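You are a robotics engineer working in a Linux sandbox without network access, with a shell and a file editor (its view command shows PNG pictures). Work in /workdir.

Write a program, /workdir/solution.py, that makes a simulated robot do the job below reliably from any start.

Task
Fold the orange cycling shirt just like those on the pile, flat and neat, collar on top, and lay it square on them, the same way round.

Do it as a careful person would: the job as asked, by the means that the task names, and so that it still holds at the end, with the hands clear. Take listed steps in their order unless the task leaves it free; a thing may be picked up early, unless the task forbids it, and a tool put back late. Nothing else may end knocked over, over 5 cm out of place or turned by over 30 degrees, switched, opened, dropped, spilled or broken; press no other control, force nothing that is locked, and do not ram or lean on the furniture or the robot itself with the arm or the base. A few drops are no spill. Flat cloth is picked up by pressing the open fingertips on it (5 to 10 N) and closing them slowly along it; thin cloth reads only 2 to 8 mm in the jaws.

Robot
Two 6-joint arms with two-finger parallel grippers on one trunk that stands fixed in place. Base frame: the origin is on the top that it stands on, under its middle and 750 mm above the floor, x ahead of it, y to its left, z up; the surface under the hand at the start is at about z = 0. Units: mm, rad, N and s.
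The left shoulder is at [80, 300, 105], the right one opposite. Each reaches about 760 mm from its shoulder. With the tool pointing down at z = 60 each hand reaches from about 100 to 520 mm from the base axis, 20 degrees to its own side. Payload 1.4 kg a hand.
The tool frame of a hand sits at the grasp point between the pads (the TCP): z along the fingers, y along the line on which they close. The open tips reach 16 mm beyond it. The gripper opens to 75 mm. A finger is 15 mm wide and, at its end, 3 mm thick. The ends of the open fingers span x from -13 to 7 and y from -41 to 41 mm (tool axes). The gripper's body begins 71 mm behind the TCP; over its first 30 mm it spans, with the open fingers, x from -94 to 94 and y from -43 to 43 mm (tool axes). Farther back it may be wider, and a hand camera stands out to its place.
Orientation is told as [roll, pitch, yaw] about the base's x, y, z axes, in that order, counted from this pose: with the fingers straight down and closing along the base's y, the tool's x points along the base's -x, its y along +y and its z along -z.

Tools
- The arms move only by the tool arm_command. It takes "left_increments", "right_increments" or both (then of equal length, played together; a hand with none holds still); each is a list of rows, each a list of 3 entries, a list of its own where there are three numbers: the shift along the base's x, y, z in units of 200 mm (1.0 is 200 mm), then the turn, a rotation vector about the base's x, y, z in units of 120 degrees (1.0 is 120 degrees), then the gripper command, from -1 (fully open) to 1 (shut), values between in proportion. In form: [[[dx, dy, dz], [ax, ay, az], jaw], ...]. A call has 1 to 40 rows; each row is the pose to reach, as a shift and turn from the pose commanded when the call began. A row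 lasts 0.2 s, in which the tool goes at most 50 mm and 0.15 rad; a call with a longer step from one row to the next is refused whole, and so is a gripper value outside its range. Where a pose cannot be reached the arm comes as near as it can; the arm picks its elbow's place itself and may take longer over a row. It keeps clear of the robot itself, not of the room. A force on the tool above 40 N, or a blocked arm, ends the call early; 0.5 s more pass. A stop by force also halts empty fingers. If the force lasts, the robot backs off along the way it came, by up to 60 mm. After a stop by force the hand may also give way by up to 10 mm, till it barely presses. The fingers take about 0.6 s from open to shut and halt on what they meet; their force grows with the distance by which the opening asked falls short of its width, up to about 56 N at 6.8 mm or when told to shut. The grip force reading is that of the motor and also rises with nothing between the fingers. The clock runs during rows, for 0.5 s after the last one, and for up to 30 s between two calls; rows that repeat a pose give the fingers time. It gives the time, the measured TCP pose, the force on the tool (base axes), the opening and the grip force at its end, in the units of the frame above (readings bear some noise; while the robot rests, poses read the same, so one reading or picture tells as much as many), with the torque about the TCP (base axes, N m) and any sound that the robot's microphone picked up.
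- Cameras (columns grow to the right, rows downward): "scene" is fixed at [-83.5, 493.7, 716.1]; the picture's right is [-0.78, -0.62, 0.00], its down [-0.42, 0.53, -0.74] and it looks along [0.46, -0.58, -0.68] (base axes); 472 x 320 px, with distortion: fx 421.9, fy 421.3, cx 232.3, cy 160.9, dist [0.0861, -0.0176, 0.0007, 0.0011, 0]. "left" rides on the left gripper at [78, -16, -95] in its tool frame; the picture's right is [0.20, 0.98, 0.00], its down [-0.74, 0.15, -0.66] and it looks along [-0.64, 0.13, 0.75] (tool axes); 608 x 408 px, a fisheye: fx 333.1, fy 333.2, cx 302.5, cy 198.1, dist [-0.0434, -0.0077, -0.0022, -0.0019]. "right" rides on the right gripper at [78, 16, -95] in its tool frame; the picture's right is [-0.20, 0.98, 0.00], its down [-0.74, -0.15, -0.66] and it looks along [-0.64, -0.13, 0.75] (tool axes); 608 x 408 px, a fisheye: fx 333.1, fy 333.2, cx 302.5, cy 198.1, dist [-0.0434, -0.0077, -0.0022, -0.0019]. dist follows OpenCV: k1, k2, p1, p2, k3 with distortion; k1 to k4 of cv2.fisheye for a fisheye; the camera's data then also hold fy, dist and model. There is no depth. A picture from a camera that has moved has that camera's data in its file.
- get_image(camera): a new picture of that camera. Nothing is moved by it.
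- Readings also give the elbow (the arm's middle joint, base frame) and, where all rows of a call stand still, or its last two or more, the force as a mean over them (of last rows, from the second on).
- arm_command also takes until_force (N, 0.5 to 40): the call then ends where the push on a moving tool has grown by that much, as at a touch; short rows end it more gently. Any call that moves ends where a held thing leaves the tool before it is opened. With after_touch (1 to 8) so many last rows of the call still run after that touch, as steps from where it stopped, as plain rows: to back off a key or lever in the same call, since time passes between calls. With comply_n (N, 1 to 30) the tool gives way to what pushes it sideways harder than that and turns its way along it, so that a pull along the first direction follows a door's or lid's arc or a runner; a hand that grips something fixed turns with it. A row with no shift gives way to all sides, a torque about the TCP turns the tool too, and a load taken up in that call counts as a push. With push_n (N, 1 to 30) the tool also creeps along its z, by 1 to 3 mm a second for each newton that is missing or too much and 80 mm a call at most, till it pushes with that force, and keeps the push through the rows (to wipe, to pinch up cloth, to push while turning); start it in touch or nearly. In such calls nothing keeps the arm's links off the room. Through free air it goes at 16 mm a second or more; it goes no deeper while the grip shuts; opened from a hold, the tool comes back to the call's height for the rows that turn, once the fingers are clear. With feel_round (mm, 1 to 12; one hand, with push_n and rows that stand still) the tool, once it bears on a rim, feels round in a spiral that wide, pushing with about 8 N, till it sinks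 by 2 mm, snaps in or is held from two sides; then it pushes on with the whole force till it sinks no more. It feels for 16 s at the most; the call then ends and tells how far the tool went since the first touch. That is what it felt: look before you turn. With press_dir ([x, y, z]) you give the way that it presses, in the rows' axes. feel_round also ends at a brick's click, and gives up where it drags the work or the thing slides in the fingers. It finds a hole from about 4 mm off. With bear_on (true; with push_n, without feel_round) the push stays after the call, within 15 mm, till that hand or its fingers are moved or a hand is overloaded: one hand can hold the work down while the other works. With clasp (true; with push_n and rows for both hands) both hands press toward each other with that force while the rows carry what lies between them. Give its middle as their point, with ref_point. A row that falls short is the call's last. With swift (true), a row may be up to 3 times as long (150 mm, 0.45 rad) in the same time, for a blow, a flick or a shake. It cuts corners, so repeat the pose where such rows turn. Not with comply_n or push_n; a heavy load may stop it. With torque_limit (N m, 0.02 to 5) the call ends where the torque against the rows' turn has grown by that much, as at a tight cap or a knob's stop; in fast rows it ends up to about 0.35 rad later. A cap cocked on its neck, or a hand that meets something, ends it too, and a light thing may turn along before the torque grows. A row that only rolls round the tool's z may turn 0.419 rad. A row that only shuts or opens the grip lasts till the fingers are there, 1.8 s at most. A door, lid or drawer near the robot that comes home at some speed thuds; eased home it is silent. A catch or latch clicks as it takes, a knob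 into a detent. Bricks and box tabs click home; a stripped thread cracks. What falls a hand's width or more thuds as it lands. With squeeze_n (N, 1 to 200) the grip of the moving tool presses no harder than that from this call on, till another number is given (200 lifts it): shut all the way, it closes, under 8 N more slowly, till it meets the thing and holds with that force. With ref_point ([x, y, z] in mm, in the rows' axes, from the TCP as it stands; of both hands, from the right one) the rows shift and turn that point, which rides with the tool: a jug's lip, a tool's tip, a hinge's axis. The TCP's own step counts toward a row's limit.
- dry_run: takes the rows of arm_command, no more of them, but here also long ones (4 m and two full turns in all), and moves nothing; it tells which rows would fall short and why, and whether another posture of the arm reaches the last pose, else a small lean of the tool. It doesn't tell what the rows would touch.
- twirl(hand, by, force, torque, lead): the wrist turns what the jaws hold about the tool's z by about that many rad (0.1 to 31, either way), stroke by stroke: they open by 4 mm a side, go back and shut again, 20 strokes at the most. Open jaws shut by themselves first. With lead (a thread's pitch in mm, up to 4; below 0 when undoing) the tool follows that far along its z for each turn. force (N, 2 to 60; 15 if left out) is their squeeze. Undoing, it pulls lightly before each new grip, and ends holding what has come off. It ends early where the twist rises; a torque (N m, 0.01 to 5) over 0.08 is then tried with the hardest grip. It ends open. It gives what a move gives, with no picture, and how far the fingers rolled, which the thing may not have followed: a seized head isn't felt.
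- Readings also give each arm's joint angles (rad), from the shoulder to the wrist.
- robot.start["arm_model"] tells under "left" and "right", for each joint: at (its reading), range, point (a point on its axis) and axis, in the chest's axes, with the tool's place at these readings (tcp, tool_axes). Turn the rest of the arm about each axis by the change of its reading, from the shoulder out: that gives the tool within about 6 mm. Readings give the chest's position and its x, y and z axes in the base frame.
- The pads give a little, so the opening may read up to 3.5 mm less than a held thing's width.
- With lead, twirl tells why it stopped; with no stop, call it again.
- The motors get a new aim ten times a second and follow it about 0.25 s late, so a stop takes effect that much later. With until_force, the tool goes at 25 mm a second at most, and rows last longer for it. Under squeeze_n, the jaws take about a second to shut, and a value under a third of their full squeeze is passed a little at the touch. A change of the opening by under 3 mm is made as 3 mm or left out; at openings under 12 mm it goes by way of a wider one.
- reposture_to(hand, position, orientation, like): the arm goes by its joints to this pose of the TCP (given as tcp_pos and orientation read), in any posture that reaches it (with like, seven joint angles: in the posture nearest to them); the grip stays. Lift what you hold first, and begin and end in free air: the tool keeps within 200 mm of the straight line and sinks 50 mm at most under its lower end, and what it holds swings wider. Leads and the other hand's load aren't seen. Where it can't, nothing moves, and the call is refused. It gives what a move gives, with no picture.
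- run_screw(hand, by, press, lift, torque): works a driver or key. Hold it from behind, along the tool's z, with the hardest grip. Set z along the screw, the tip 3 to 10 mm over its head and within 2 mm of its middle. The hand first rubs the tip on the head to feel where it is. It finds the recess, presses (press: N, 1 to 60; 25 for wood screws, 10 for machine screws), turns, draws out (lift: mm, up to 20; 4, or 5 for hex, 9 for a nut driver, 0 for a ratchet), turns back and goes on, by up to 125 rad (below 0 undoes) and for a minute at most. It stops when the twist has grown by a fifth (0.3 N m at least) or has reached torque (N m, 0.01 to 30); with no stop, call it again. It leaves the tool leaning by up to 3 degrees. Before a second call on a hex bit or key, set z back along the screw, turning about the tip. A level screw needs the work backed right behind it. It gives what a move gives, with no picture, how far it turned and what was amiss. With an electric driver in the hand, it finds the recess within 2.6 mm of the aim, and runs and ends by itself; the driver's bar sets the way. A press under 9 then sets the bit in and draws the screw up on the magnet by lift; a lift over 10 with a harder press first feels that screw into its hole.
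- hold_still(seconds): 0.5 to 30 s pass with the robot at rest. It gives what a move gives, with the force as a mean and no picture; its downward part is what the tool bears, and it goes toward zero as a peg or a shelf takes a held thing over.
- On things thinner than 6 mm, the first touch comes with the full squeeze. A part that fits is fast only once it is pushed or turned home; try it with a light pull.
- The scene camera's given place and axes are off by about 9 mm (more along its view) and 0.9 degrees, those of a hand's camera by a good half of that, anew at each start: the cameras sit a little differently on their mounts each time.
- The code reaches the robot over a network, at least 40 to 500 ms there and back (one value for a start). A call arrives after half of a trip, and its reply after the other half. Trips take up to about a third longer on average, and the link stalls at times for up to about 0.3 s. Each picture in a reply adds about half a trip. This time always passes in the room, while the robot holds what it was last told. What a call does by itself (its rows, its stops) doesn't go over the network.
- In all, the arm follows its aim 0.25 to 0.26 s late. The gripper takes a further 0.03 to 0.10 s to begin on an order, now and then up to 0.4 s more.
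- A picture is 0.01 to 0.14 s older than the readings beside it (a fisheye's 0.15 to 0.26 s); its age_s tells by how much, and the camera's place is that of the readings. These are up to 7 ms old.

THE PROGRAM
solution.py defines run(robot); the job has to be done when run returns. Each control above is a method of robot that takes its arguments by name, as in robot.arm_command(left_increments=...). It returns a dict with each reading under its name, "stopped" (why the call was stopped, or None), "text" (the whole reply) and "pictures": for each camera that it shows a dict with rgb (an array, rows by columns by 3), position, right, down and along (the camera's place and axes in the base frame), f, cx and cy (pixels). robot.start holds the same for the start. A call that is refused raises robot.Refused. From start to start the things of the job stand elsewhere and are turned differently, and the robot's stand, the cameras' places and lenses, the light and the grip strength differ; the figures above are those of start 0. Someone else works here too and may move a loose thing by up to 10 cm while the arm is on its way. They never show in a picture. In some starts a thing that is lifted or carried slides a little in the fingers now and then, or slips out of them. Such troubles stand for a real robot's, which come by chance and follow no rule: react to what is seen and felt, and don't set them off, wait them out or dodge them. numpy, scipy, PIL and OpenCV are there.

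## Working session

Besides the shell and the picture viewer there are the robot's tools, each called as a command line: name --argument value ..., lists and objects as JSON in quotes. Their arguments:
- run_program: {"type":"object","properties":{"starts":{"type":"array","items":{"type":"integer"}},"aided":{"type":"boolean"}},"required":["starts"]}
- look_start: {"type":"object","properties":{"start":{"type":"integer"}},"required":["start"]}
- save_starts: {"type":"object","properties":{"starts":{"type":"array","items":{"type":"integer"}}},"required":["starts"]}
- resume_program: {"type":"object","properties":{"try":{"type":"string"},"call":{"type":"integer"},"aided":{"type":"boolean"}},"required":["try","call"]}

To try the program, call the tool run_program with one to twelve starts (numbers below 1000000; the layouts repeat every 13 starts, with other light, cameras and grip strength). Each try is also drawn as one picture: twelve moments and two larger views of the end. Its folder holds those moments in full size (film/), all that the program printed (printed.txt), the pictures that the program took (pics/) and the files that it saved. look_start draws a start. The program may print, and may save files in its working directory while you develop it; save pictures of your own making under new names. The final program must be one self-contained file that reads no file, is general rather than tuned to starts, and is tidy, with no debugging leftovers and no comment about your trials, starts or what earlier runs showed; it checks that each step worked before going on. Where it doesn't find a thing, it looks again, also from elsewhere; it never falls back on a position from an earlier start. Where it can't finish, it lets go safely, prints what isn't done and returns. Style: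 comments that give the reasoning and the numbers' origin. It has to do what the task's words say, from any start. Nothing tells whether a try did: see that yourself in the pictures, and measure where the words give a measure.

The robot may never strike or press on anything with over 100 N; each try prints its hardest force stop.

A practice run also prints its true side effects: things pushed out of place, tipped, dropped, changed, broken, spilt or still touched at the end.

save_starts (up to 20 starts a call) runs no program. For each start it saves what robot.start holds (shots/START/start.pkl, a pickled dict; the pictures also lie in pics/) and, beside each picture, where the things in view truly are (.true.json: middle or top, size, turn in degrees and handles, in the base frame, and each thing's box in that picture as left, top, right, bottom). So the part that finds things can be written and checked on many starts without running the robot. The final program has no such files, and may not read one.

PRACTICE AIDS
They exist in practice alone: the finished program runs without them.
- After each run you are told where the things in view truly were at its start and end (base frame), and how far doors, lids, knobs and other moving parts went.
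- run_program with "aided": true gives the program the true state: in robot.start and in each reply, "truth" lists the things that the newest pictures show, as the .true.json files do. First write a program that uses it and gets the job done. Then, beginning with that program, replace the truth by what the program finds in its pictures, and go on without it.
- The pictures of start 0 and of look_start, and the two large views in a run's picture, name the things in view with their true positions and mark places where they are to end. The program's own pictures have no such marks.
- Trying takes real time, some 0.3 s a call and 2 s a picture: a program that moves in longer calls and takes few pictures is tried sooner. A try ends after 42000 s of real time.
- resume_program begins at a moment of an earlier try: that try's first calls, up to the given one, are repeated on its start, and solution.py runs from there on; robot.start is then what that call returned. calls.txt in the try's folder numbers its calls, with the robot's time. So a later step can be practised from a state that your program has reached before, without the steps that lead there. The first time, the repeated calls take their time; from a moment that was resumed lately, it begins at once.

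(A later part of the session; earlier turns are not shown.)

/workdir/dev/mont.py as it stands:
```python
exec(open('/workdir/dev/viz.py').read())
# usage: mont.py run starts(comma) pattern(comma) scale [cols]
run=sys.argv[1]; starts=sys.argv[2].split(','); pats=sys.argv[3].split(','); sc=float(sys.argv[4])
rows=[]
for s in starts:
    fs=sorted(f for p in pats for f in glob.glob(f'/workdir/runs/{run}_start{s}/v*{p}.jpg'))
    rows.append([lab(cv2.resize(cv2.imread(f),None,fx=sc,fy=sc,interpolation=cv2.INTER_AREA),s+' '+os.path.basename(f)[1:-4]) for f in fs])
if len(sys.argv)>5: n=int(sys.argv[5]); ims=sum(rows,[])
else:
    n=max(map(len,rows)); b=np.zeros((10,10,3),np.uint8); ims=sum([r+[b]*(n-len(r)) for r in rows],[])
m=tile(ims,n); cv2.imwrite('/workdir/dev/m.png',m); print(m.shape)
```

View /workdir/dev/m.png

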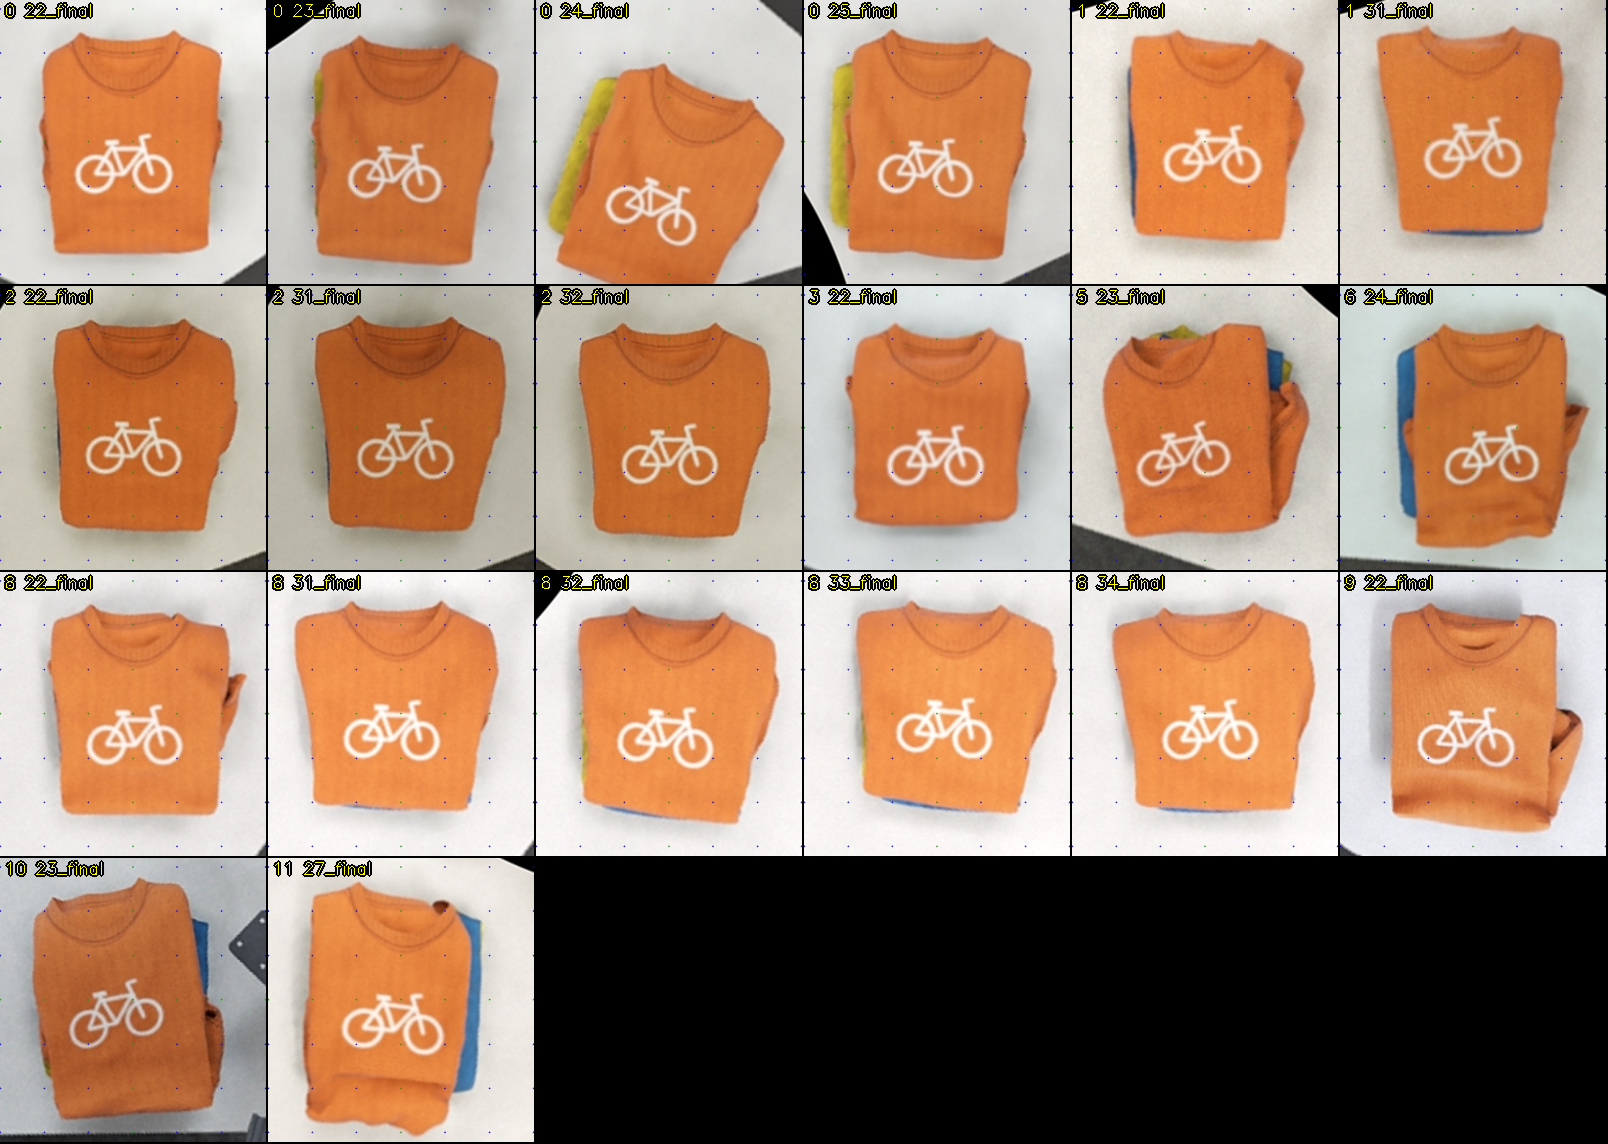

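```bash
cd /workdir; python3 dev/mont.py 016 0,1,2,3,8,9 top,pack 0.5 
```

```text
(1572, 864, 3)
```

View /workdir/dev/m.png

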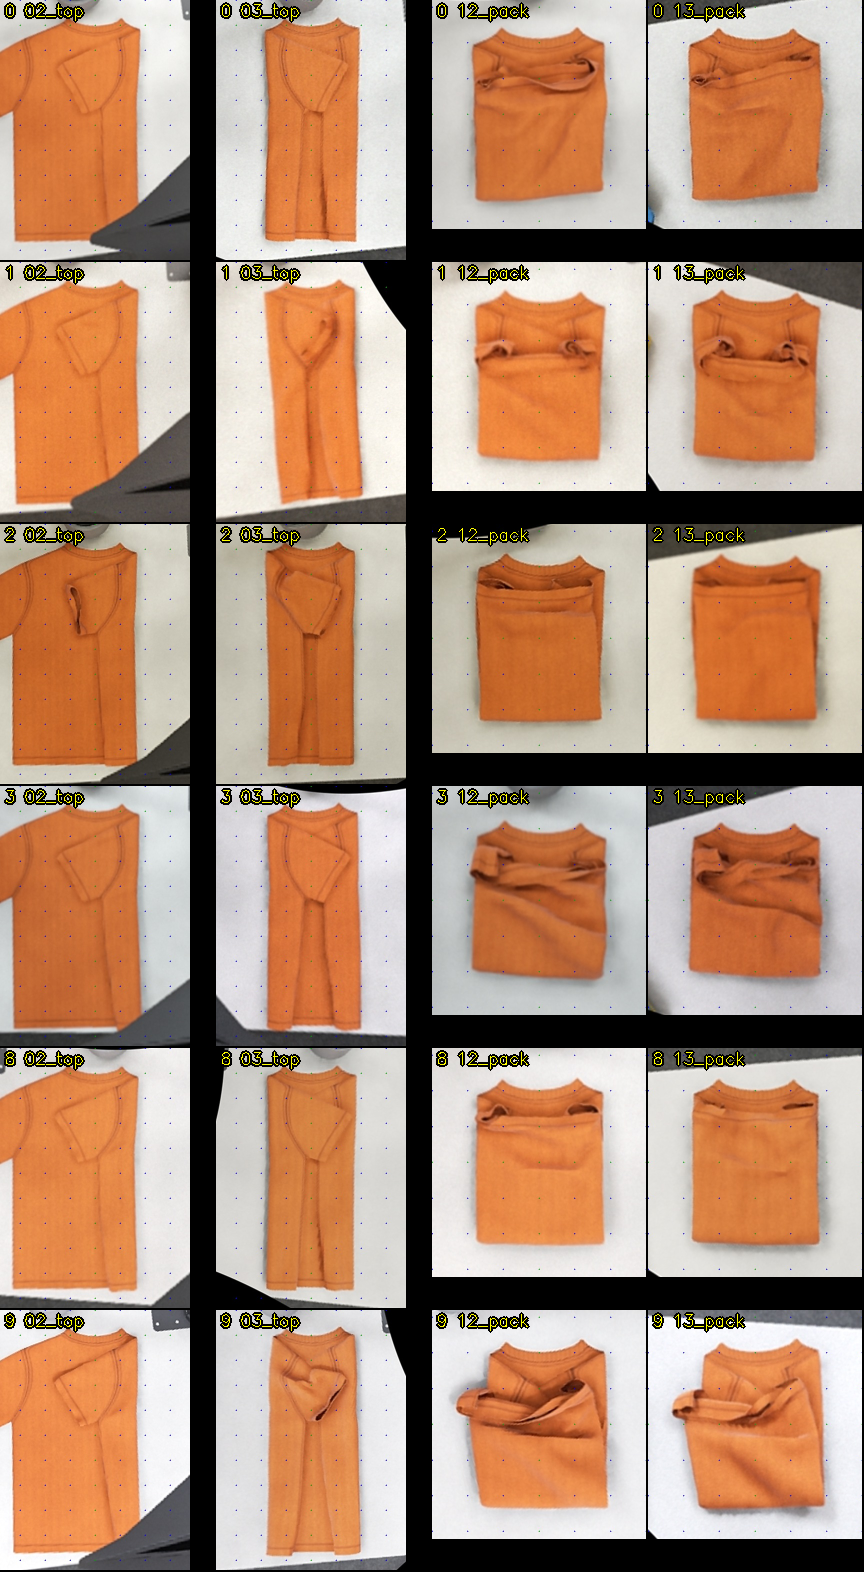

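```bash
cd /workdir; python3 dev/mont.py 016 4,5,6,10,11,12 top,pack 0.48; for s in 4 5 6 10 11 12; do echo "--- $s"; grep -E "^(GOAL|WATCH|INPLACE|PLAN )" runs/016_start$s/log.txt | cut -c1-150; done
```

```text
(1512, 1456, 3)
--- 4
PLAN r 0.0
INPLACE right 147 [-3.89  2.11] 0.72
WATCH right [ 287. -385.] 47.6 0.9
PLAN r 0.0
INPLACE right 165 [-5.64  0.58] 0.61
WATCH right [ 294. -393.] 49.4 0.9
GOAL [ 293.91 -393.13] 49.36 285.58 [ 153.44 -311.97] 39.36 51.26
PLAN r 0.0
WATCH right [ 243. -356.] 62.2 0.28
PLAN lr 42.1
INPLACE left 52 [ 3.92 -5.76] 1.24
INPLACE right 68 [-7.41  5.4 ] 1.18
INPLACE left 0
INPLACE right 28 [-19.8   6.9] 1.33
--- 5
PLAN r 0.0
INPLACE right 171 [-5.78  0.28] 0.81
WATCH right [ 261. -398.] 43.2 0.9
PLAN r 0.0
INPLACE right 147 [-3.01 -0.67] 0.62
WATCH right [ 261. -395.] 39.4 0.78
GOAL [ 260.69 -394.62] 39.36 338.19 [ 137.6  -297.17] 34.36 32.86
PLAN r 0.0
WATCH right [ 193. -344.] 54.5 0.28
PLAN lr 13.4
INPLACE left 121 [-1.52  0.52] 1.04
INPLACE right 110 [2.18 9.74] 1.99
INPLACE left 21 [-21.27  11.47] 0.72
INPLACE right 34 [-24.93  14.3 ] 0.63
GOAL [470. -60.] 210.0 41.59
PLAN r 4.0
PLAN lr 14.3
INPLACE left 50 [ 2.18 -3.47] 0.76
INPLACE right 45 [-5.72  3.61] 1.1
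PLAN lr 89.7
--- 6
PLAN r 0.0
INPLACE right 144 [ -7.22 -23.03] 0.77
WATCH right [ 326. -383.] 36.0 0.37
PLAN r 26.2
INPLACE right 107 [-57.79   0.35] 3.51
WATCH right [ 280. -335.] 27.3 0.87
PLAN r 0.0
INPLACE right 100 [  3.17 -18.87] 1.59
WATCH right [ 282. -344.] 35.5 0.76
GOAL [ 282.13 -343.66] 35.47 361.59 [ 142.13 -293.66] 35.47 41.37
PLAN r 0.0
WATCH right [ 184. -325.] 45.9 0.79
PLAN lr 22.7
INPLACE left 53 [  9.79 -10.6 ] 2.4
INPLACE right 119 [12.68 -7.68] 1.12
INPLACE left 81 [-20.49  -6.96] 1.95
INPLACE right 27 [-7.34  8.7 ] 1.59
GOAL [ 390. -130.] 200.0 28.11
PLAN r 0.0
PLAN lr 14.8
INPLACE left 35 [14.51  2.47] 0.68
INPLACE right 112 [  8.88 -17.88] 0.78
PLAN lr 55.0
INPLACE left 51 [-5.8  -5.78] 1.54
INPLACE right 156 [-7.24 -6.86] 23.21
--- 10
PLAN r 0.0
INPLACE right 145 [-7.02  0.23] 1.03
WATCH right [ 271. -390.] 34.6 0.78
PLAN r 0.0
INPLACE right 104 [-5.88 -3.37] 0.74
WATCH right [ 280. -403.] 36.6 0.86
GOAL [ 279.65 -403.14] 36.62 458.98 [ 119.65 -273.14] 36.62 49.81
PLAN r 0.0
WATCH right [ 232. -336.] 63.6 0.26
PLAN lr 53.3
INPLACE left 59 [ 2.93 -1.93] 0.92
INPLACE right 72 [-20.75  12.37] 1.36
INPLACE left 0
INPLACE right 21 [-26.04   1.58] 1.67
GOAL [ 420. -180.] 150.0 35.99
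PLAN r 0.0
GOAL [ 2. 80. -2.] [209.44 139.79] 41.14
PLAN l 0.0
PLAN lr 72.7
INPLACE left 46 [ 2.15 -2.05] 0.53
INPLACE right 107 [-4.8  -7.22] 0.63
PLAN lr 153.0
--- 11
PLAN r 0.0
INPLACE right 143 [ -9.4 -11.3] 0.53
WATCH right [ 238. -318.] 34.6 0.41
PLAN r 0.0
INPLACE right 98 [ 24.25 -36.38] 0.67
WATCH right [ 256. -345.] 40.0 0.54
PLAN r 0.0
INPLACE right 114 [  0.46 -31.95] 3.2
WATCH right [ 266. -350.] 40.6 0.74
GOAL [ 265.8  -349.81] 40.59 260.25 [ 144.5  -285.39] 35.59 51.42
PLAN r 0.0
WATCH right [ 156. -296.] 38.4 0.78
PLAN lr 33.2
INPLACE left 29 [-13.37  23.78] 3.91
INPLACE right 98 [-14.82  -4.88] 1.1
WATCH right [ 151. -297.] 38.9 0.76
PLAN lr 37.0
INPLACE left 88 [  2.13 -23.29] 1.01
INPLACE right 64 [-10.66  -0.4 ] 1.26
INPLACE left 48 [-12.5  -57.89] 1.41
INPLACE right 17 [-35.73 -33.3 ] 0.62
GOAL [ 430. -130.] 190.0 33.34
PLAN r 0.0
PLAN lr 16.6
INPLACE left 119 [ -4.13 -13.33] 0.97
INPLACE right 107 [ -2.08 -13.97] 0.7
PLAN lr 28.3
INPLACE left 77 [-17.91  11.55] 1.18
INPLACE right 76 [-20.69  21.04] 1.41
--- 12
PLAN r 0.0
INPLACE right 166 [-2.42  2.1 ] 0.83
WATCH right [ 289. -397.] 49.7 0.87
PLAN r 0.0
INPLACE right 191 [-5.    3.37] 0.83
WATCH right [ 298. -403.] 51.4 0.81
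GOAL [ 298.16 -403.39] 51.43 282.14 [ 188.16 -353.39] 51.43 47.58
PLAN r 0.0
WATCH right [ 266. -385.] 70.4 0.34
PLAN lr 30.2
INPLACE left 39 [ 3.66 -0.93] 1.32
INPLACE right 125 [-4.51  8.85] 0.8
INPLACE left 0
INPLACE right 56 [-43.13   0.73] 6.75
WATCH right [ 300. -360.] 81.0 0.31
PLAN lr 95.3
```

View /workdir/dev/m.png

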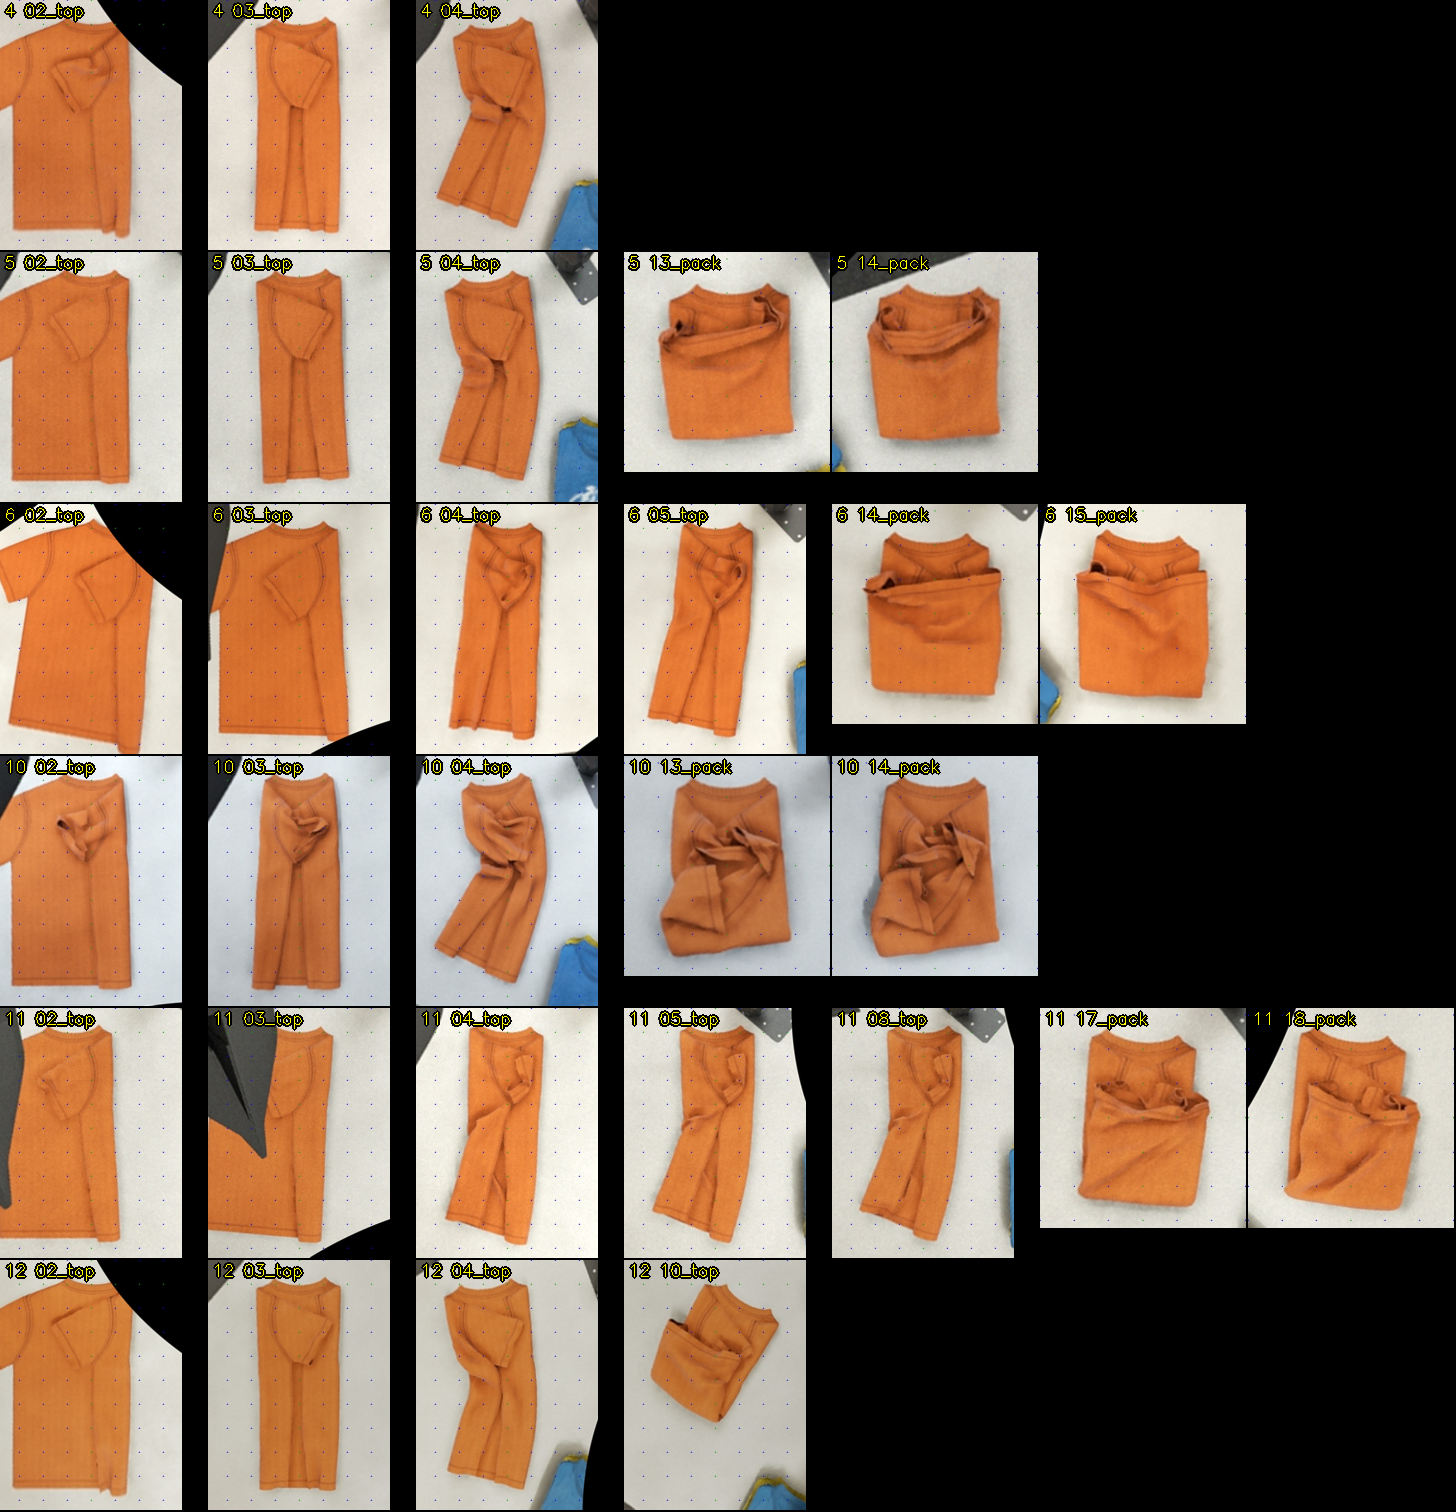

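```bash
cd /workdir; for r in 015_start6 016_start6 016_start11; do echo "--- $r"; grep -vE "PLANDETAIL" runs/$r/log.txt | awk '/^CAL/{p=1} p' | head -32 | cut -c1-175; done
```

```text
--- 015_start6
CAL [ 298. -367.] 29.9 [437. 166.] 0.43 [array([ 0.1,  0. , -0.9, -1.1, -1.2,  1.6]), array([ 0.4,  0.1,  0.8, -1.2,  1.4, -3.7])]
 t=25.4 l n=3 tip [353.  82. 413.] err [-4. -1. -2.] lean 49 hd -179 F [-0.5 -0.7 -2.2] gap 0.0 q [ 0.4 -0.   0.9  1.4  1.3  1.9] sw  
 t=29.2 l n=11 tip [438. 191. 299.] err [-1. -4.  4.] lean 31 hd -43 F [ 0.2 -0.2  0.6] gap 0.0 q [ 0.3  0.1  1.1  1.4  1.5 -1.9] sw  
PILE [284. 115.] 47.8 217.0 175.0 42.0
== fold_sleeve
PLAN r 0.0
 t=34.0 l n=8 tip [321. 441. 221.] err [ 1. -1.  2.] lean 25 hd 118 F [ 0.7 -0.5  1.7] gap 0.0 q [-0.5 -0.1  1.5  1.3  1.6 -0. ] sw  
 t=35.7 r n=4 tip [ 306. -114.  112.] err [ 2.  0. -1.] lean 1 hd 89 F [-1.7  0.7  0.3] gap 29.9 q [0.6 0.2 1.5 1.3 1.6 0.6] sw  
 t=37.1 r n=2 tip [ 306. -114.   60.] err [ 2. -0.  2.] lean 1 hd 89 F [0.5 0.6 1.8] gap 29.9 q [0.6 0.3 1.7 1.1 1.6 0.6]   
INPLACE right 135 [-6.09 -0.5 ] 0.65
 t=39.0 r n=1 tip [ 296. -118.   36.] err [ 1. -2.  2.] lean 0 hd 88 F [2.8 0.7 1.2] gap 29.9 q [0.6 0.3 1.8 1.1 1.6 0.6]   
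 t=40.6 r n=3 tip [ 299. -115.    2.] err [3. 0. 4.] lean 1 hd 88 F [-0.1 -0.9  0.6] gap 29.9 q [0.6 0.3 1.9 0.9 1.6 0.6]   
 t=44.5 r n=15 tip [ 298. -115.   -2.] err [ 3.  6. 13.] lean 0 hd 88 F [0.  0.5 6.8] gap 2.9 q [0.6 0.3 1.9 0.9 1.6 0.6]   
 t=46.0 r n=3 tip [ 296. -117.   22.] err [ 1. -1. -4.] lean 0 hd 88 F [ 2.   0.7 -0.8] gap 2.9 q [0.6 0.3 1.9 1.  1.6 0.6]   
GAP fold_sleeve 2.9
 t=47.7 r n=4 tip [ 397. -299.   44.] err [ 2. -1.  5.] lean 1 hd 139 F [-3.1  1.   0.4] gap 2.9 q [ 0.1  0.4  1.7  1.1  1.6 -0.8] sw  
 t=49.0 r n=2 tip [ 405. -326.   18.] err [3. 0. 4.] lean 1 hd 146 F [2.7 1.4 1.3] gap 2.6 q [ 0.   0.4  1.7  1.   1.6 -1. ]   
 t=51.0 r n=5 tip [ 424. -343.   25.] err [-2. -0. -3.] lean 0 hd 146 F [-1.2  0.5 -1.5] gap 23.8 q [-0.   0.5  1.6  1.1  1.6 -1. ]   
 t=52.7 r n=4 tip [ 426. -343.  116.] err [ 0.  0. -4.] lean 0 hd 146 F [-1.5  0.5 -2.3] gap 23.8 q [-0.   0.5  1.2  1.5  1.6 -1. ]   
 t=55.4 r n=8 tip [ 351. -211.  442.] err [ 3. -1. -1.] lean 58 hd 18 F [-0.6  0.3 -0.8] gap 0.0 q [-0.1 -0.1  0.9  1.4  1.   1.3] sw  
WATCH right [ 291. -354.] 28.8 0.95
== fold_sleeve
PLAN r 0.0
 t=59.0 r n=8 tip [ 511. -479.  112.] err [2. 1. 0.] lean 10 hd 155 F [ 2.7 -0.8  1.1] gap 29.9 q [-0.3  0.8  0.7  1.5  1.5 -1.4] sw  
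 t=60.2 r n=2 tip [ 510. -481.   63.] err [ 1. -1.  6.] lean 4 hd 155 F [4.2 0.1 1.7] gap 29.9 q [-0.3  0.9  0.7  1.4  1.5 -1.4]   
INPLACE right 98 [-1.11 -4.4 ] 0.73
 t=62.2 r n=1 tip [ 508. -484.   39.] err [ 0. -0.  5.] lean 3 hd 153 F [-1.8  1.1  0.2] gap 29.9 q [-0.3  0.9  0.8  1.4  1.5 -1.4]   
 t=63.7 r n=3 tip [ 508. -489.    4.] err [-0. -4.  6.] lean 1 hd 150 F [-1.6  0.6  0.4] gap 29.9 q [-0.3  1.   0.8  1.3  1.6 -1.4]   
 t=67.7 r n=17 tip [ 510. -488.    0.] err [ 11. -15.  33.] lean 1 hd 150 F [1.3 0.2 1.4] gap 5.1 q [-0.3  1.   0.8  1.3  1.6 -1.4]  stopped in row 14 (right hand): the held t
 t=69.0 r n=2 tip [ 503. -482.   12.] err [ -4.   2. -14.] lean 1 hd 151 F [ 0.2 -0.6 -1.3] gap 2.9 q [-0.3  1.   0.8  1.4  1.6 -1.4]   
GAP fold_sleeve 2.9
 t=70.7 r n=4 tip [ 403. -303.   33.] err [ 4.  4. -6.] lean 1 hd 100 F [ 1.  -0.7  0. ] gap 2.9 q [ 0.   0.5  1.6  1.1  1.6 -0.2] sw  
--- 016_start6
CAL [ 289. -344.] 28.8 [436. 166.] 3.84 [array([ 0.3, -1. , -0.4,  0.2, -0.2,  1.3]), array([-0.6, -0. ,  1.1, -0.7, -0.2, -2. ])]
 t=25.1 l n=3 tip [309. 100. 447.] err [-5. -0.  2.] lean 55 hd -176 F [0.5 0.7 0.9] gap 0.0 q [ 0.4 -0.2  1.   1.4  1.3  1.9] sw  
 t=29.0 l n=11 tip [447. 236. 298.] err [-2. -5.  4.] lean 31 hd -36 F [ 1.3 -0.9  3.4] gap 0.0 q [ 0.2  0.1  1.1  1.4  1.5 -1.9] sw  
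HEIGHT [40.55 29.63]
PILE [274. 126.] 47.7 214.0 174.0 42.0
== fold_sleeve
PLAN r 0.0
 t=34.2 l n=8 tip [322. 441. 222.] err [ 1. -2.  2.] lean 25 hd 118 F [-0.2 -1.1  0.4] gap 0.0 q [-0.5 -0.1  1.5  1.3  1.6 -0. ] sw  
 t=35.9 r n=4 tip [298. -93. 108.] err [-2. -1. -4.] lean 0 hd 88 F [-3.1 -2.7 -1.6] gap 29.9 q [0.6 0.3 1.5 1.3 1.6 0.7] sw  
 t=37.3 r n=2 tip [300. -91.  59.] err [1. 1. 2.] lean 1 hd 87 F [1.4 1.1 1.9] gap 29.9 q [0.6 0.3 1.7 1.2 1.6 0.7]   
INPLACE right 144 [ -7.22 -23.03] 0.77
 t=39.3 r n=2 tip [ 292. -115.   33.] err [-1.  1. -2.] lean 0 hd 87 F [3.2 3.1 0.7] gap 29.9 q [0.6 0.3 1.8 1.  1.6 0.6]   
 t=40.9 r n=3 tip [ 294. -114.    2.] err [2. 2. 4.] lean 0 hd 87 F [ 0.3 -0.6  0.5] gap 29.9 q [0.6 0.3 1.9 0.9 1.6 0.6]   
 t=44.8 r n=15 tip [ 294. -114.   -1.] err [ 3.  8. 13.] lean 1 hd 87 F [0.7 1.6 8. ] gap 2.6 q [0.6 0.3 1.9 0.9 1.6 0.6]   
 t=46.4 r n=3 tip [ 291. -117.   20.] err [-0. -1. -6.] lean 1 hd 87 F [-0.2 -0.4 -1.6] gap 2.4 q [0.6 0.3 1.9 1.  1.6 0.6]   
GAP fold_sleeve 2.4
 t=48.1 r n=4 tip [ 389. -278.   44.] err [ 2. -0.  5.] lean 1 hd 138 F [-2.1  0.1 -0.2] gap 2.6 q [ 0.1  0.4  1.7  1.1  1.6 -0.7] sw  
 t=49.5 r n=2 tip [ 397. -304.   18.] err [4. 2. 4.] lean 1 hd 145 F [0.5 0.2 1.4] gap 2.6 q [ 0.1  0.4  1.7  1.   1.6 -0.9]   
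 t=51.4 r n=5 tip [ 419. -326.   24.] err [-3.  1. -4.] lean 0 hd 145 F [-4.5  0.6 -1.3] gap 24.4 q [ 0.   0.5  1.6  1.1  1.6 -0.9]   
 t=53.3 r n=4 tip [ 423. -326.  117.] err [ 1.  0. -3.] lean 1 hd 145 F [-1.4  0.3 -0.9] gap 24.4 q [ 0.   0.5  1.2  1.5  1.6 -0.9]   
 t=56.1 r n=9 tip [ 439. -197.  305.] err [ 3. -3. -7.] lean 32 hd -17 F [ 0.4 -0.5 -1.1] gap 0.0 q [0.  0.1 1.1 1.4 1.3 1.9] sw  
 t=59.7 r n=10 tip [ 388. -415.  414.] err [ 5.  1. -3.] lean 53 hd 160 F [1.5 0.4 2.8] gap 0.0 q [ 0.   0.   0.9  1.4  2.1 -1.3] sw  
WATCH right [ 326. -383.] 36.0 0.37
== fold_sleeve
PLAN r 26.2
 t=62.8 r n=5 tip [ 556. -481.  106.] err [-3. -1. -5.] lean 20 hd -178 F [-5.   0.8 -2.6] gap 29.9 q [-0.2  0.8  0.8  1.3  1.8 -1.8] sw  
 t=64.2 r n=2 tip [ 558. -483.   62.] err [-1. -3.  5.] lean 17 hd -178 F [ 2.8 -0.2  2.4] gap 29.9 q [-0.2  0.9  0.8  1.3  1.8 -1.8]   
INPLACE right 107 [-57.79   0.35] 3.51
 t=66.3 r n=2 tip [ 557. -482.  111.] err [-1. -2. -9.] lean 19 hd -178 F [-1.8  0.2 -2.3] gap 29.9 q [-0.2  0.8  0.8  1.3  1.8 -1.8]   
FAILED fold_sleeve
 t=69.4 r n=11 tip [ 494. -274.  361.] err [ 2. -5. -2.] lean 42 hd -29 F [-0.5 -0.1 -1.3] gap 0.0 q [-0.2  0.3  0.8  1.4  1.3  1.9] sw  
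WATCH right [ 280. -335.] 27.3 0.87
--- 016_start11
CAL [ 269. -362.] 36.3 [437. 166.] 1.02 [array([-0.6, -0.2, -0. ,  0.4,  0. , -0.4]), array([ 0.7, -0.8,  1.1, -0.7, -0.1, -0.2])]
 t=21.2 l n=4 tip [326.  51. 418.] err [-2.  1.  3.] lean 49 hd 174 F [-0.4  0.4 -0.1] gap 0.0 q [0.5 0.  0.9 1.4 1.3 1.9] sw  
 t=24.9 l n=13 tip [315.   4. 314.] err [1. 1. 1.] lean 34 hd -82 F [ 0.7 -1.5  1.8] gap 0.0 q [ 1.1  0.1  1.1  1.4  1.9 -1.9] sw  
HEIGHT [59.16 54.77]
PILE [251.  84.] 41.6 229.0 180.0 42.0
== fold_sleeve
PLAN r 0.0
 t=29.9 l n=10 tip [322. 441. 220.] err [ 2. -1.  1.] lean 25 hd 118 F [1.7 0.1 2.9] gap 0.0 q [-0.5 -0.1  1.5  1.3  1.6  0. ] sw  
 t=31.4 r n=4 tip [ 246. -107.  111.] err [-1.  3. -2.] lean 1 hd 95 F [0.2 0.  1.6] gap 30.1 q [0.7 0.1 1.7 1.3 1.6 0.6] sw  
 t=32.5 r n=2 tip [ 247. -107.   58.] err [-0.  4.  1.] lean 1 hd 95 F [-0.6  0.8  0.4] gap 30.1 q [0.7 0.1 1.9 1.1 1.6 0.6]   
INPLACE right 143 [ -9.4 -11.3] 0.53
 t=33.8 r n=1 tip [ 238. -123.   30.] err [ 0.  3. -4.] lean 1 hd 95 F [0.9 1.5 0.5] gap 30.1 q [0.7 0.1 2.  1.  1.6 0.6]   
 t=35.1 r n=3 tip [ 238. -122.    2.] err [0. 4. 4.] lean 1 hd 95 F [0.4 1.  7.3] gap 30.1 q [0.7 0.1 2.1 0.9 1.6 0.6]   
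 t=38.8 r n=15 tip [ 238. -123.    2.] err [ 1.  8. 13.] lean 0 hd 95 F [-0.1  0.6 10.6] gap 3.2 q [0.7 0.1 2.1 0.9 1.6 0.6]   
 t=40.1 r n=3 tip [ 235. -126.   22.] err [-2. -0. -4.] lean 1 hd 95 F [ 0.7  0.1 -1.2] gap 3.2 q [0.7 0.1 2.1 1.  1.6 0.6]   
GAP fold_sleeve 3.2
 t=41.5 r n=4 tip [ 359. -279.   41.] err [5. 2. 3.] lean 1 hd 144 F [ 0.3 -0.4  1.8] gap 3.2 q [ 0.2  0.2  1.8  1.1  1.6 -0.8] sw  
 t=42.6 r n=2 tip [ 367. -306.   17.] err [3. 1. 3.] lean 1 hd 151 F [0.3 0.5 1.3] gap 3.2 q [ 0.1  0.3  1.9  1.   1.6 -1. ]   
 t=44.5 r n=5 tip [ 393. -322.   25.] err [-1.  2. -2.] lean 1 hd 152 F [-1.3  0.2 -1.7] gap 24.3 q [ 0.   0.4  1.7  1.1  1.6 -1. ]   
 t=46.0 r n=4 tip [ 393. -323.  114.] err [-1.  1. -6.] lean 1 hd 152 F [-1.5  1.1 -2.3] gap 24.3 q [ 0.   0.3  1.4  1.4  1.6 -1. ]   
 t=48.5 r n=9 tip [ 406. -177.  413.] err [ 1. -3. -2.] lean 49 hd -17 F [-1.  -0.1 -1.6] gap 0.0 q [0.1 0.  0.9 1.4 1.3 1.9] sw  
WATCH right [ 238. -318.] 34.6 0.41
== fold_sleeve
PLAN r 0.0
 t=51.6 r n=9 tip [ 470. -421.  119.] err [2. 0. 7.] lean 4 hd 156 F [-0.7  0.2  0.5] gap 30.1 q [-0.2  0.6  1.   1.5  1.6 -1.3] sw  
 t=52.7 r n=2 tip [ 471. -421.   66.] err [2. 0. 8.] lean 1 hd 156 F [ 1.9 -0.5  0.8] gap 30.1 q [-0.2  0.7  1.1  1.3  1.6 -1.3]   
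INPLACE right 98 [ 24.25 -36.38] 0.67
 t=54.2 r n=2 tip [ 468. -420.  114.] err [ 0.  2. -6.] lean 4 hd 156 F [ 2.8 -1.1 -0.8] gap 30.1 q [-0.2  0.6  1.   1.5  1.6 -1.3]   
FAILED fold_sleeve
 t=56.7 r n=9 tip [ 434. -175.  307.] err [ 5. -4. -5.] lean 33 hd -14 F [ 2.7 -1.   2.5] gap 0.0 q [0.1 0.1 1.1 1.4 1.3 1.9] sw  
WATCH right [ 256. -345.] 40.0 0.54
== fold_sleeve
```

```bash
cd /workdir; diff old/src15/b_see.py src/b_see.py; diff old/src15/a_base.py src/a_base.py; grep -H "^CAL" runs/01[56]_start*/log.txt | cut -c1-90; for r in 015_start6 016_start6 016_start11; do echo $r; grep -vE "PLANDETAIL" runs/$r/log.txt | awk '/^CAL/{exit} 1' | cut -c1-150; done; ls runs/016_start6 runs/016_start6/pics | head -80 | tr '\n' ' '
```

```text
192,193c192,194
<     fits = [least_squares(misfit, [u, v, 0], loss="soft_l1", f_scale=3, x_scale=[1, 1, 0.005], max_nfev=30)
<             for u, v in ((0, 0), (0, 25), (0, -25), (25, 0), (-25, 0))]
---
>     # Someone may have moved the shirt by up to 100 mm.
>     guesses = sorted(itertools.product(range(-100, 101, 20), range(-100, 101, 20), [0]), key=lambda x: np.minimum(misfit(x), 25).sum())
>     fits = [least_squares(misfit, x, loss="soft_l1", f_scale=3, x_scale=[1, 1, 0.005], max_nfev=30) for x in [(0, 0, 0)] + guesses[:4]]
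132c132,133
<         self.robot, self.hand, self.reading, self.other = robot, hand, robot.start, None
---
>         self.robot, self.hand, self.reading = robot, hand, robot.start
>         self.other = self.pile = None
201,202c202,203
<         # Clearances from the arm's base, the mast's wide foot and its pole at which dry_run finds
<         # the way free, plus 10 mm; and the hand and wrist stay well over what the fingertips touch.
---
>         # The hand and the wrist stay well over what the fingertips touch, and over the pile.
>         parts = np.vstack([body, spheres[5:11] - np.outer(self.RADII[5:11], [0, 0, 1])])
203a205,208
>         if self.pile:
>             floor = np.maximum(floor, (self.pile.height + 30) * np.clip((70 - self.pile.distance(parts[:, :2])) / 35, 0, 1))
>         # Clearances from the arm's base, the mast's wide foot and its pole at which dry_run finds
>         # the way free, plus 10 mm.
205,206c210
<                     (30 + self.RADII - np.hypot(*spheres[:, :2].T)).max(), floor - body[:, 2].min(),
<                     floor + (self.RADII - spheres[:, 2])[5:11].max(), 32 - gaps(spheres, self.other.resting_spheres).min()]
---
>                     (30 + self.RADII - np.hypot(*spheres[:, :2].T)).max(), (floor - parts[:, 2]).max()]
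311c315,317
<             errors += (np.maximum((40 if level else 32) - gaps(*spheres), 0).ravel(), steady * (x - first))
---
>             errors += (np.maximum((40 if level else 35) - gaps(*spheres), 0).ravel(), steady * (x - first))
>         else:
>             errors += ([max(32 - gaps(spheres[0], arms[0].other.resting_spheres).min(), 0)],)
runs/015_start0/log.txt:CAL [87.  7.] -5.3 [435. 167.] 0.21 [array([ 0. ,  0.2,  0.3, -1.8
runs/015_start1/log.txt:CAL [90. 36.] -1.8 [434. 167.] 0.24 [array([ 2.2, -0.2, -0.2, -0.2
runs/015_start10/log.txt:CAL [ 282. -406.] 37.0 [436. 166.] 0.42 [array([ 1.9, -0.6, -1. ,
runs/015_start12/log.txt:CAL [ 294. -399.] 50.9 [431. 165.] 0.27 [array([-1.4, -0.4,  1.4,
runs/015_start2/log.txt:CAL [72.  0.] -1.2 [435. 167.] 0.22 [array([ 0. , -0.5,  0.8,  0.2
runs/015_start3/log.txt:CAL [97.  5.] 2.3 [435. 167.] 0.27 [array([ 0.3, -0.2, -0.1,  0.1,
runs/015_start4/log.txt:CAL [ 296. -393.] 49.9 [433. 166.] 0.26 [array([ 0.4,  0.3, -1. , 
runs/015_start5/log.txt:CAL [ 270. -406.] 44.4 [432. 165.] 0.29 [array([ 0.8,  1.1, -0.6, 
runs/015_start6/log.txt:CAL [ 298. -367.] 29.9 [437. 166.] 0.43 [array([ 0.1,  0. , -0.9, 
runs/015_start7/log.txt:CAL [77. -4.] 0.7 [435. 167.] 0.22 [array([-0.8, -0.2,  1.1,  1. ,
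runs/015_start8/log.txt:CAL [ 87. -36.] 6.0 [435. 166.] 0.22 [array([-0.9, -0.6,  0.5,  0.
runs/015_start9/log.txt:CAL [84. 63.] -2.0 [437. 167.] 0.23 [array([-1.4, -0.1,  1.5,  2.1
runs/016_start0/log.txt:CAL [87.  8.] -5.3 [435. 166.] 0.22 [array([-0. ,  0.1,  0.5, -1.9
runs/016_start1/log.txt:CAL [89. 36.] -1.9 [434. 167.] 0.24 [array([ 2.2, -0.1, -0.2, -0.2
runs/016_start10/log.txt:CAL [ 281. -407.] 36.8 [435. 166.] 0.41 [array([ 2. , -0.4, -1.2,
runs/016_start11/log.txt:CAL [ 269. -362.] 36.3 [437. 166.] 1.02 [array([-0.6, -0.2, -0. ,
runs/016_start12/log.txt:CAL [ 294. -399.] 51.0 [431. 165.] 0.3 [array([-1.3, -0.5,  1.4, 
runs/016_start2/log.txt:CAL [72. -0.] -1.1 [435. 167.] 0.21 [array([ 0.1, -0.4,  0.7,  0.2
runs/016_start3/log.txt:CAL [97.  5.] 2.3 [435. 167.] 0.26 [array([ 0.3, -0.2, -0. ,  0.1,
runs/016_start4/log.txt:CAL [ 296. -394.] 49.8 [434. 166.] 0.26 [array([ 0.4,  0.3, -1.1, 
runs/016_start5/log.txt:CAL [ 270. -407.] 44.5 [432. 165.] 0.29 [array([ 0.8,  1.1, -0.7, 
runs/016_start6/log.txt:CAL [ 289. -344.] 28.8 [436. 166.] 3.84 [array([ 0.3, -1. , -0.4, 
runs/016_start8/log.txt:CAL [ 87. -37.] 6.0 [435. 166.] 0.22 [array([-0.8, -0.5,  0.4,  0.
runs/016_start9/log.txt:CAL [84. 62.] -2.0 [437. 167.] 0.23 [array([-1.3, -0.2,  1.6,  1.9
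015_start6
VARIANT {'how': 'side', 'drag_z': 80, 'side_open': 56, 'side_in': 2, 'half_z': 26}
== survey
 t=1.5 l n=3 tip [324. 442. 218.] err [ 3. -1. -1.] lean 27 hd 119 F [ 0.4 -0.6  1.6] gap 75.0 q [-0.5 -0.1  1.5  1.3  1.6  0. ] sw  
 t=4.1 r n=8 tip [ 382. -292.  448.] err [-1. -0.  3.] lean 54 hd -40 F [0.4 1.1 1.4] gap 0.0 q [-0.3 -0.1  0.9  1.4  1.3  1.9] sw  
 t=7.7 r n=8 tip [ 337. -249.  167.] err [1. 1. 6.] lean 7 hd 100 F [-0.1 -1.   1.4] gap 0.0 q [0.2 0.1 1.5 1.4 1.6 0. ] sw  
 t=10.6 r n=6 tip [ 373. -403.  431.] err [ 1.  1. -3.] lean 52 hd -161 F [-1.   1.1 -6. ] gap 0.0 q [-0.2 -0.2  1.   1.4  1.5 -1.9] sw  
 t=13.5 r n=7 tip [ 351. -359.  223.] err [0. 3. 4.] lean 26 hd 78 F [ 0.2 -1.   1.1] gap 0.0 q [-0.2 -0.1  1.5  1.3  1.6  0. ] sw  
 t=16.0 l n=8 tip [320. 144. 442.] err [ 1. -2. -2.] lean 59 hd -30 F [-0.1  1.2 -2.6] gap 0.0 q [ 1.  -0.2  1.   1.4  2.1 -1.3] sw  
 t=18.9 l n=6 tip [311. -40.  99.] err [-8. -3. -2.] lean 6 hd 37 F [ 2.7 -2.4  1.2] gap 0.0 q [0.9 0.7 0.9 1.4 1.6 0. ] sw  
 t=21.6 l n=6 tip [251. -80. 358.] err [ 0. -2. -2.] lean 43 hd 132 F [-0.2  1.2 -1.9] gap 0.0 q [0.9 0.3 0.8 1.4 1.2 1.6] sw  
016_start6
VARIANT {'fold_inset': 26}
== survey
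 t=1.4 l n=3 tip [324. 443. 220.] err [ 3. -0. -0.] lean 27 hd 119 F [ 0.3 -0.6  1.9] gap 75.0 q [-0.5 -0.1  1.5  1.3  1.6  0. ] sw  
 t=3.9 r n=8 tip [ 384. -292.  446.] err [ 1. -1.  1.] lean 54 hd -40 F [ 0.1  0.6 -1.2] gap 0.0 q [-0.3 -0.1  0.9  1.4  1.3  1.9] sw  
 t=7.5 r n=8 tip [ 337. -247.  168.] err [2. 1. 6.] lean 7 hd 100 F [ 0.  -0.3  1.3] gap 0.0 q [0.2 0.1 1.5 1.4 1.6 0. ] sw  
 t=10.3 r n=6 tip [ 372. -402.  428.] err [ 0.  2. -5.] lean 52 hd -161 F [-0.9  0.7 -2.9] gap 0.0 q [-0.2 -0.2  1.   1.4  1.5 -1.9] sw  
 t=13.3 r n=7 tip [ 351. -359.  223.] err [0. 3. 4.] lean 26 hd 78 F [ 0.1 -0.2  1.2] gap 0.0 q [-0.2 -0.1  1.5  1.3  1.6  0. ] sw  
 t=15.8 l n=8 tip [322. 144. 443.] err [ 3. -2. -1.] lean 59 hd -29 F [ 1.3  1.3 -1.4] gap 0.0 q [ 1.  -0.2  1.   1.4  2.1 -1.3] sw  
 t=18.6 l n=6 tip [312. -39. 100.] err [-8. -3. -0.] lean 6 hd 38 F [ 2.1 -2.5  1. ] gap 0.0 q [0.9 0.7 0.9 1.4 1.6 0. ] sw  
 t=21.4 l n=6 tip [251. -78. 360.] err [-0. -1.  0.] lean 43 hd 132 F [-1.3  1.  -2.9] gap 0.0 q [0.9 0.3 0.8 1.4 1.2 1.6] sw  
016_start11
VARIANT {'strip_press': 210, 'spread': 5}
== survey
 t=1.4 l n=3 tip [321. 446. 227.] err [-0.  3.  8.] lean 27 hd 119 F [-0.6 -0.1  1.3] gap 74.9 q [-0.5 -0.1  1.5  1.3  1.6 -0. ] sw  
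 t=3.7 r n=8 tip [ 379. -293.  445.] err [-3. -1. -1.] lean 54 hd -40 F [-0.7  0.9 -1.6] gap 0.0 q [-0.3 -0.2  1.   1.4  1.3  1.9] sw  
 t=6.6 r n=8 tip [ 338. -249.  162.] err [2. 1. 1.] lean 7 hd 100 F [-1.8 -0.2 -0.7] gap 0.0 q [0.2 0.1 1.5 1.4 1.6 0. ] sw  
 t=9.0 r n=7 tip [ 378. -340.  444.] err [-2.  1. -1.] lean 54 hd -146 F [-1.   0.1 -4.8] gap 0.0 q [ 0.2 -0.2  1.   1.4  1.9 -1.9] sw  
 t=11.3 r n=7 tip [ 349. -365.  219.] err [-2. -3.  0.] lean 25 hd 78 F [1.9 0.  2.6] gap 0.0 q [-0.2 -0.1  1.5  1.3  1.6 -0. ] sw  
 t=13.7 l n=8 tip [311. 125. 439.] err [ 2. -5. -5.] lean 58 hd -33 F [ 0.5  0.4 -1.4] gap 0.0 q [ 1.  -0.1  1.   1.4  2.1 -1.3] sw  
 t=15.8 l n=6 tip [298. -47. 106.] err [ 2. -2. -0.] lean 6 hd 34 F [-1.5  1.9 -2.3] gap 0.0 q [ 1.   0.7  0.9  1.4  1.6 -0. ] sw  
 t=17.9 l n=6 tip [ 277. -110.  264.] err [ 2. -4. -6.] lean 38 hd 118 F [ 0.9 -1.3  0.5] gap 0.0 q [0.8 0.5 0.8 1.4 1.  1.3] sw  
runs/016_start6: calls.txt film film.png log.txt moves.pkl pics printed.txt solution.py v01_table.jpg v02_top.jpg v03_top.jpg v04_top.jpg v05_top.jpg v06_fold_in_half_pinchedl.jpg v07_fold_in_half_pinchedr.jpg v08_fold_in_half_apexl.jpg v09_fold_in_half_apexr.jpg v10_fold_in_half_apexS.jpg v11_fold_in_half_laidl.jpg v12_fold_in_half_laidr.jpg v13_fold_in_half_laidS.jpg v14_pack.jpg v15_pack.jpg v16_lay_pinchedl.jpg v17_lay_pinchedr.jpg v18_lay_apexl.jpg v19_lay_apexr.jpg v20_lay_apexS.jpg v21_lay_laidl.jpg v22_lay_laidr.jpg v23_lay_laidS.jpg v24_final.jpg views.pkl  runs/016_start6/pics: 000_left.json 000_left.png 000_right.json 000_right.png 000_scene.json 000_scene.png 003_right.json 003_right.png 006_right.json 006_right.png 008_right.json 008_right.png 012_left.json 012_left.png 015_left.json 015_left.png 017_left.json 017_left.png 020_left.json 020_left.png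 022_left.json 022_left.png 027_right.json 027_right.png 040_right.json 040_right.png 043_right.json 043_right.png 047_right.json 047_right.png 051_right.json 051_right.png 055_right.json 055_right.png 068_right.json 068_right.png 079_right.json 079_right.png 084_left.json 084_left.png 085_right.json 085_right.png 092_left.json 092_left.png 
```

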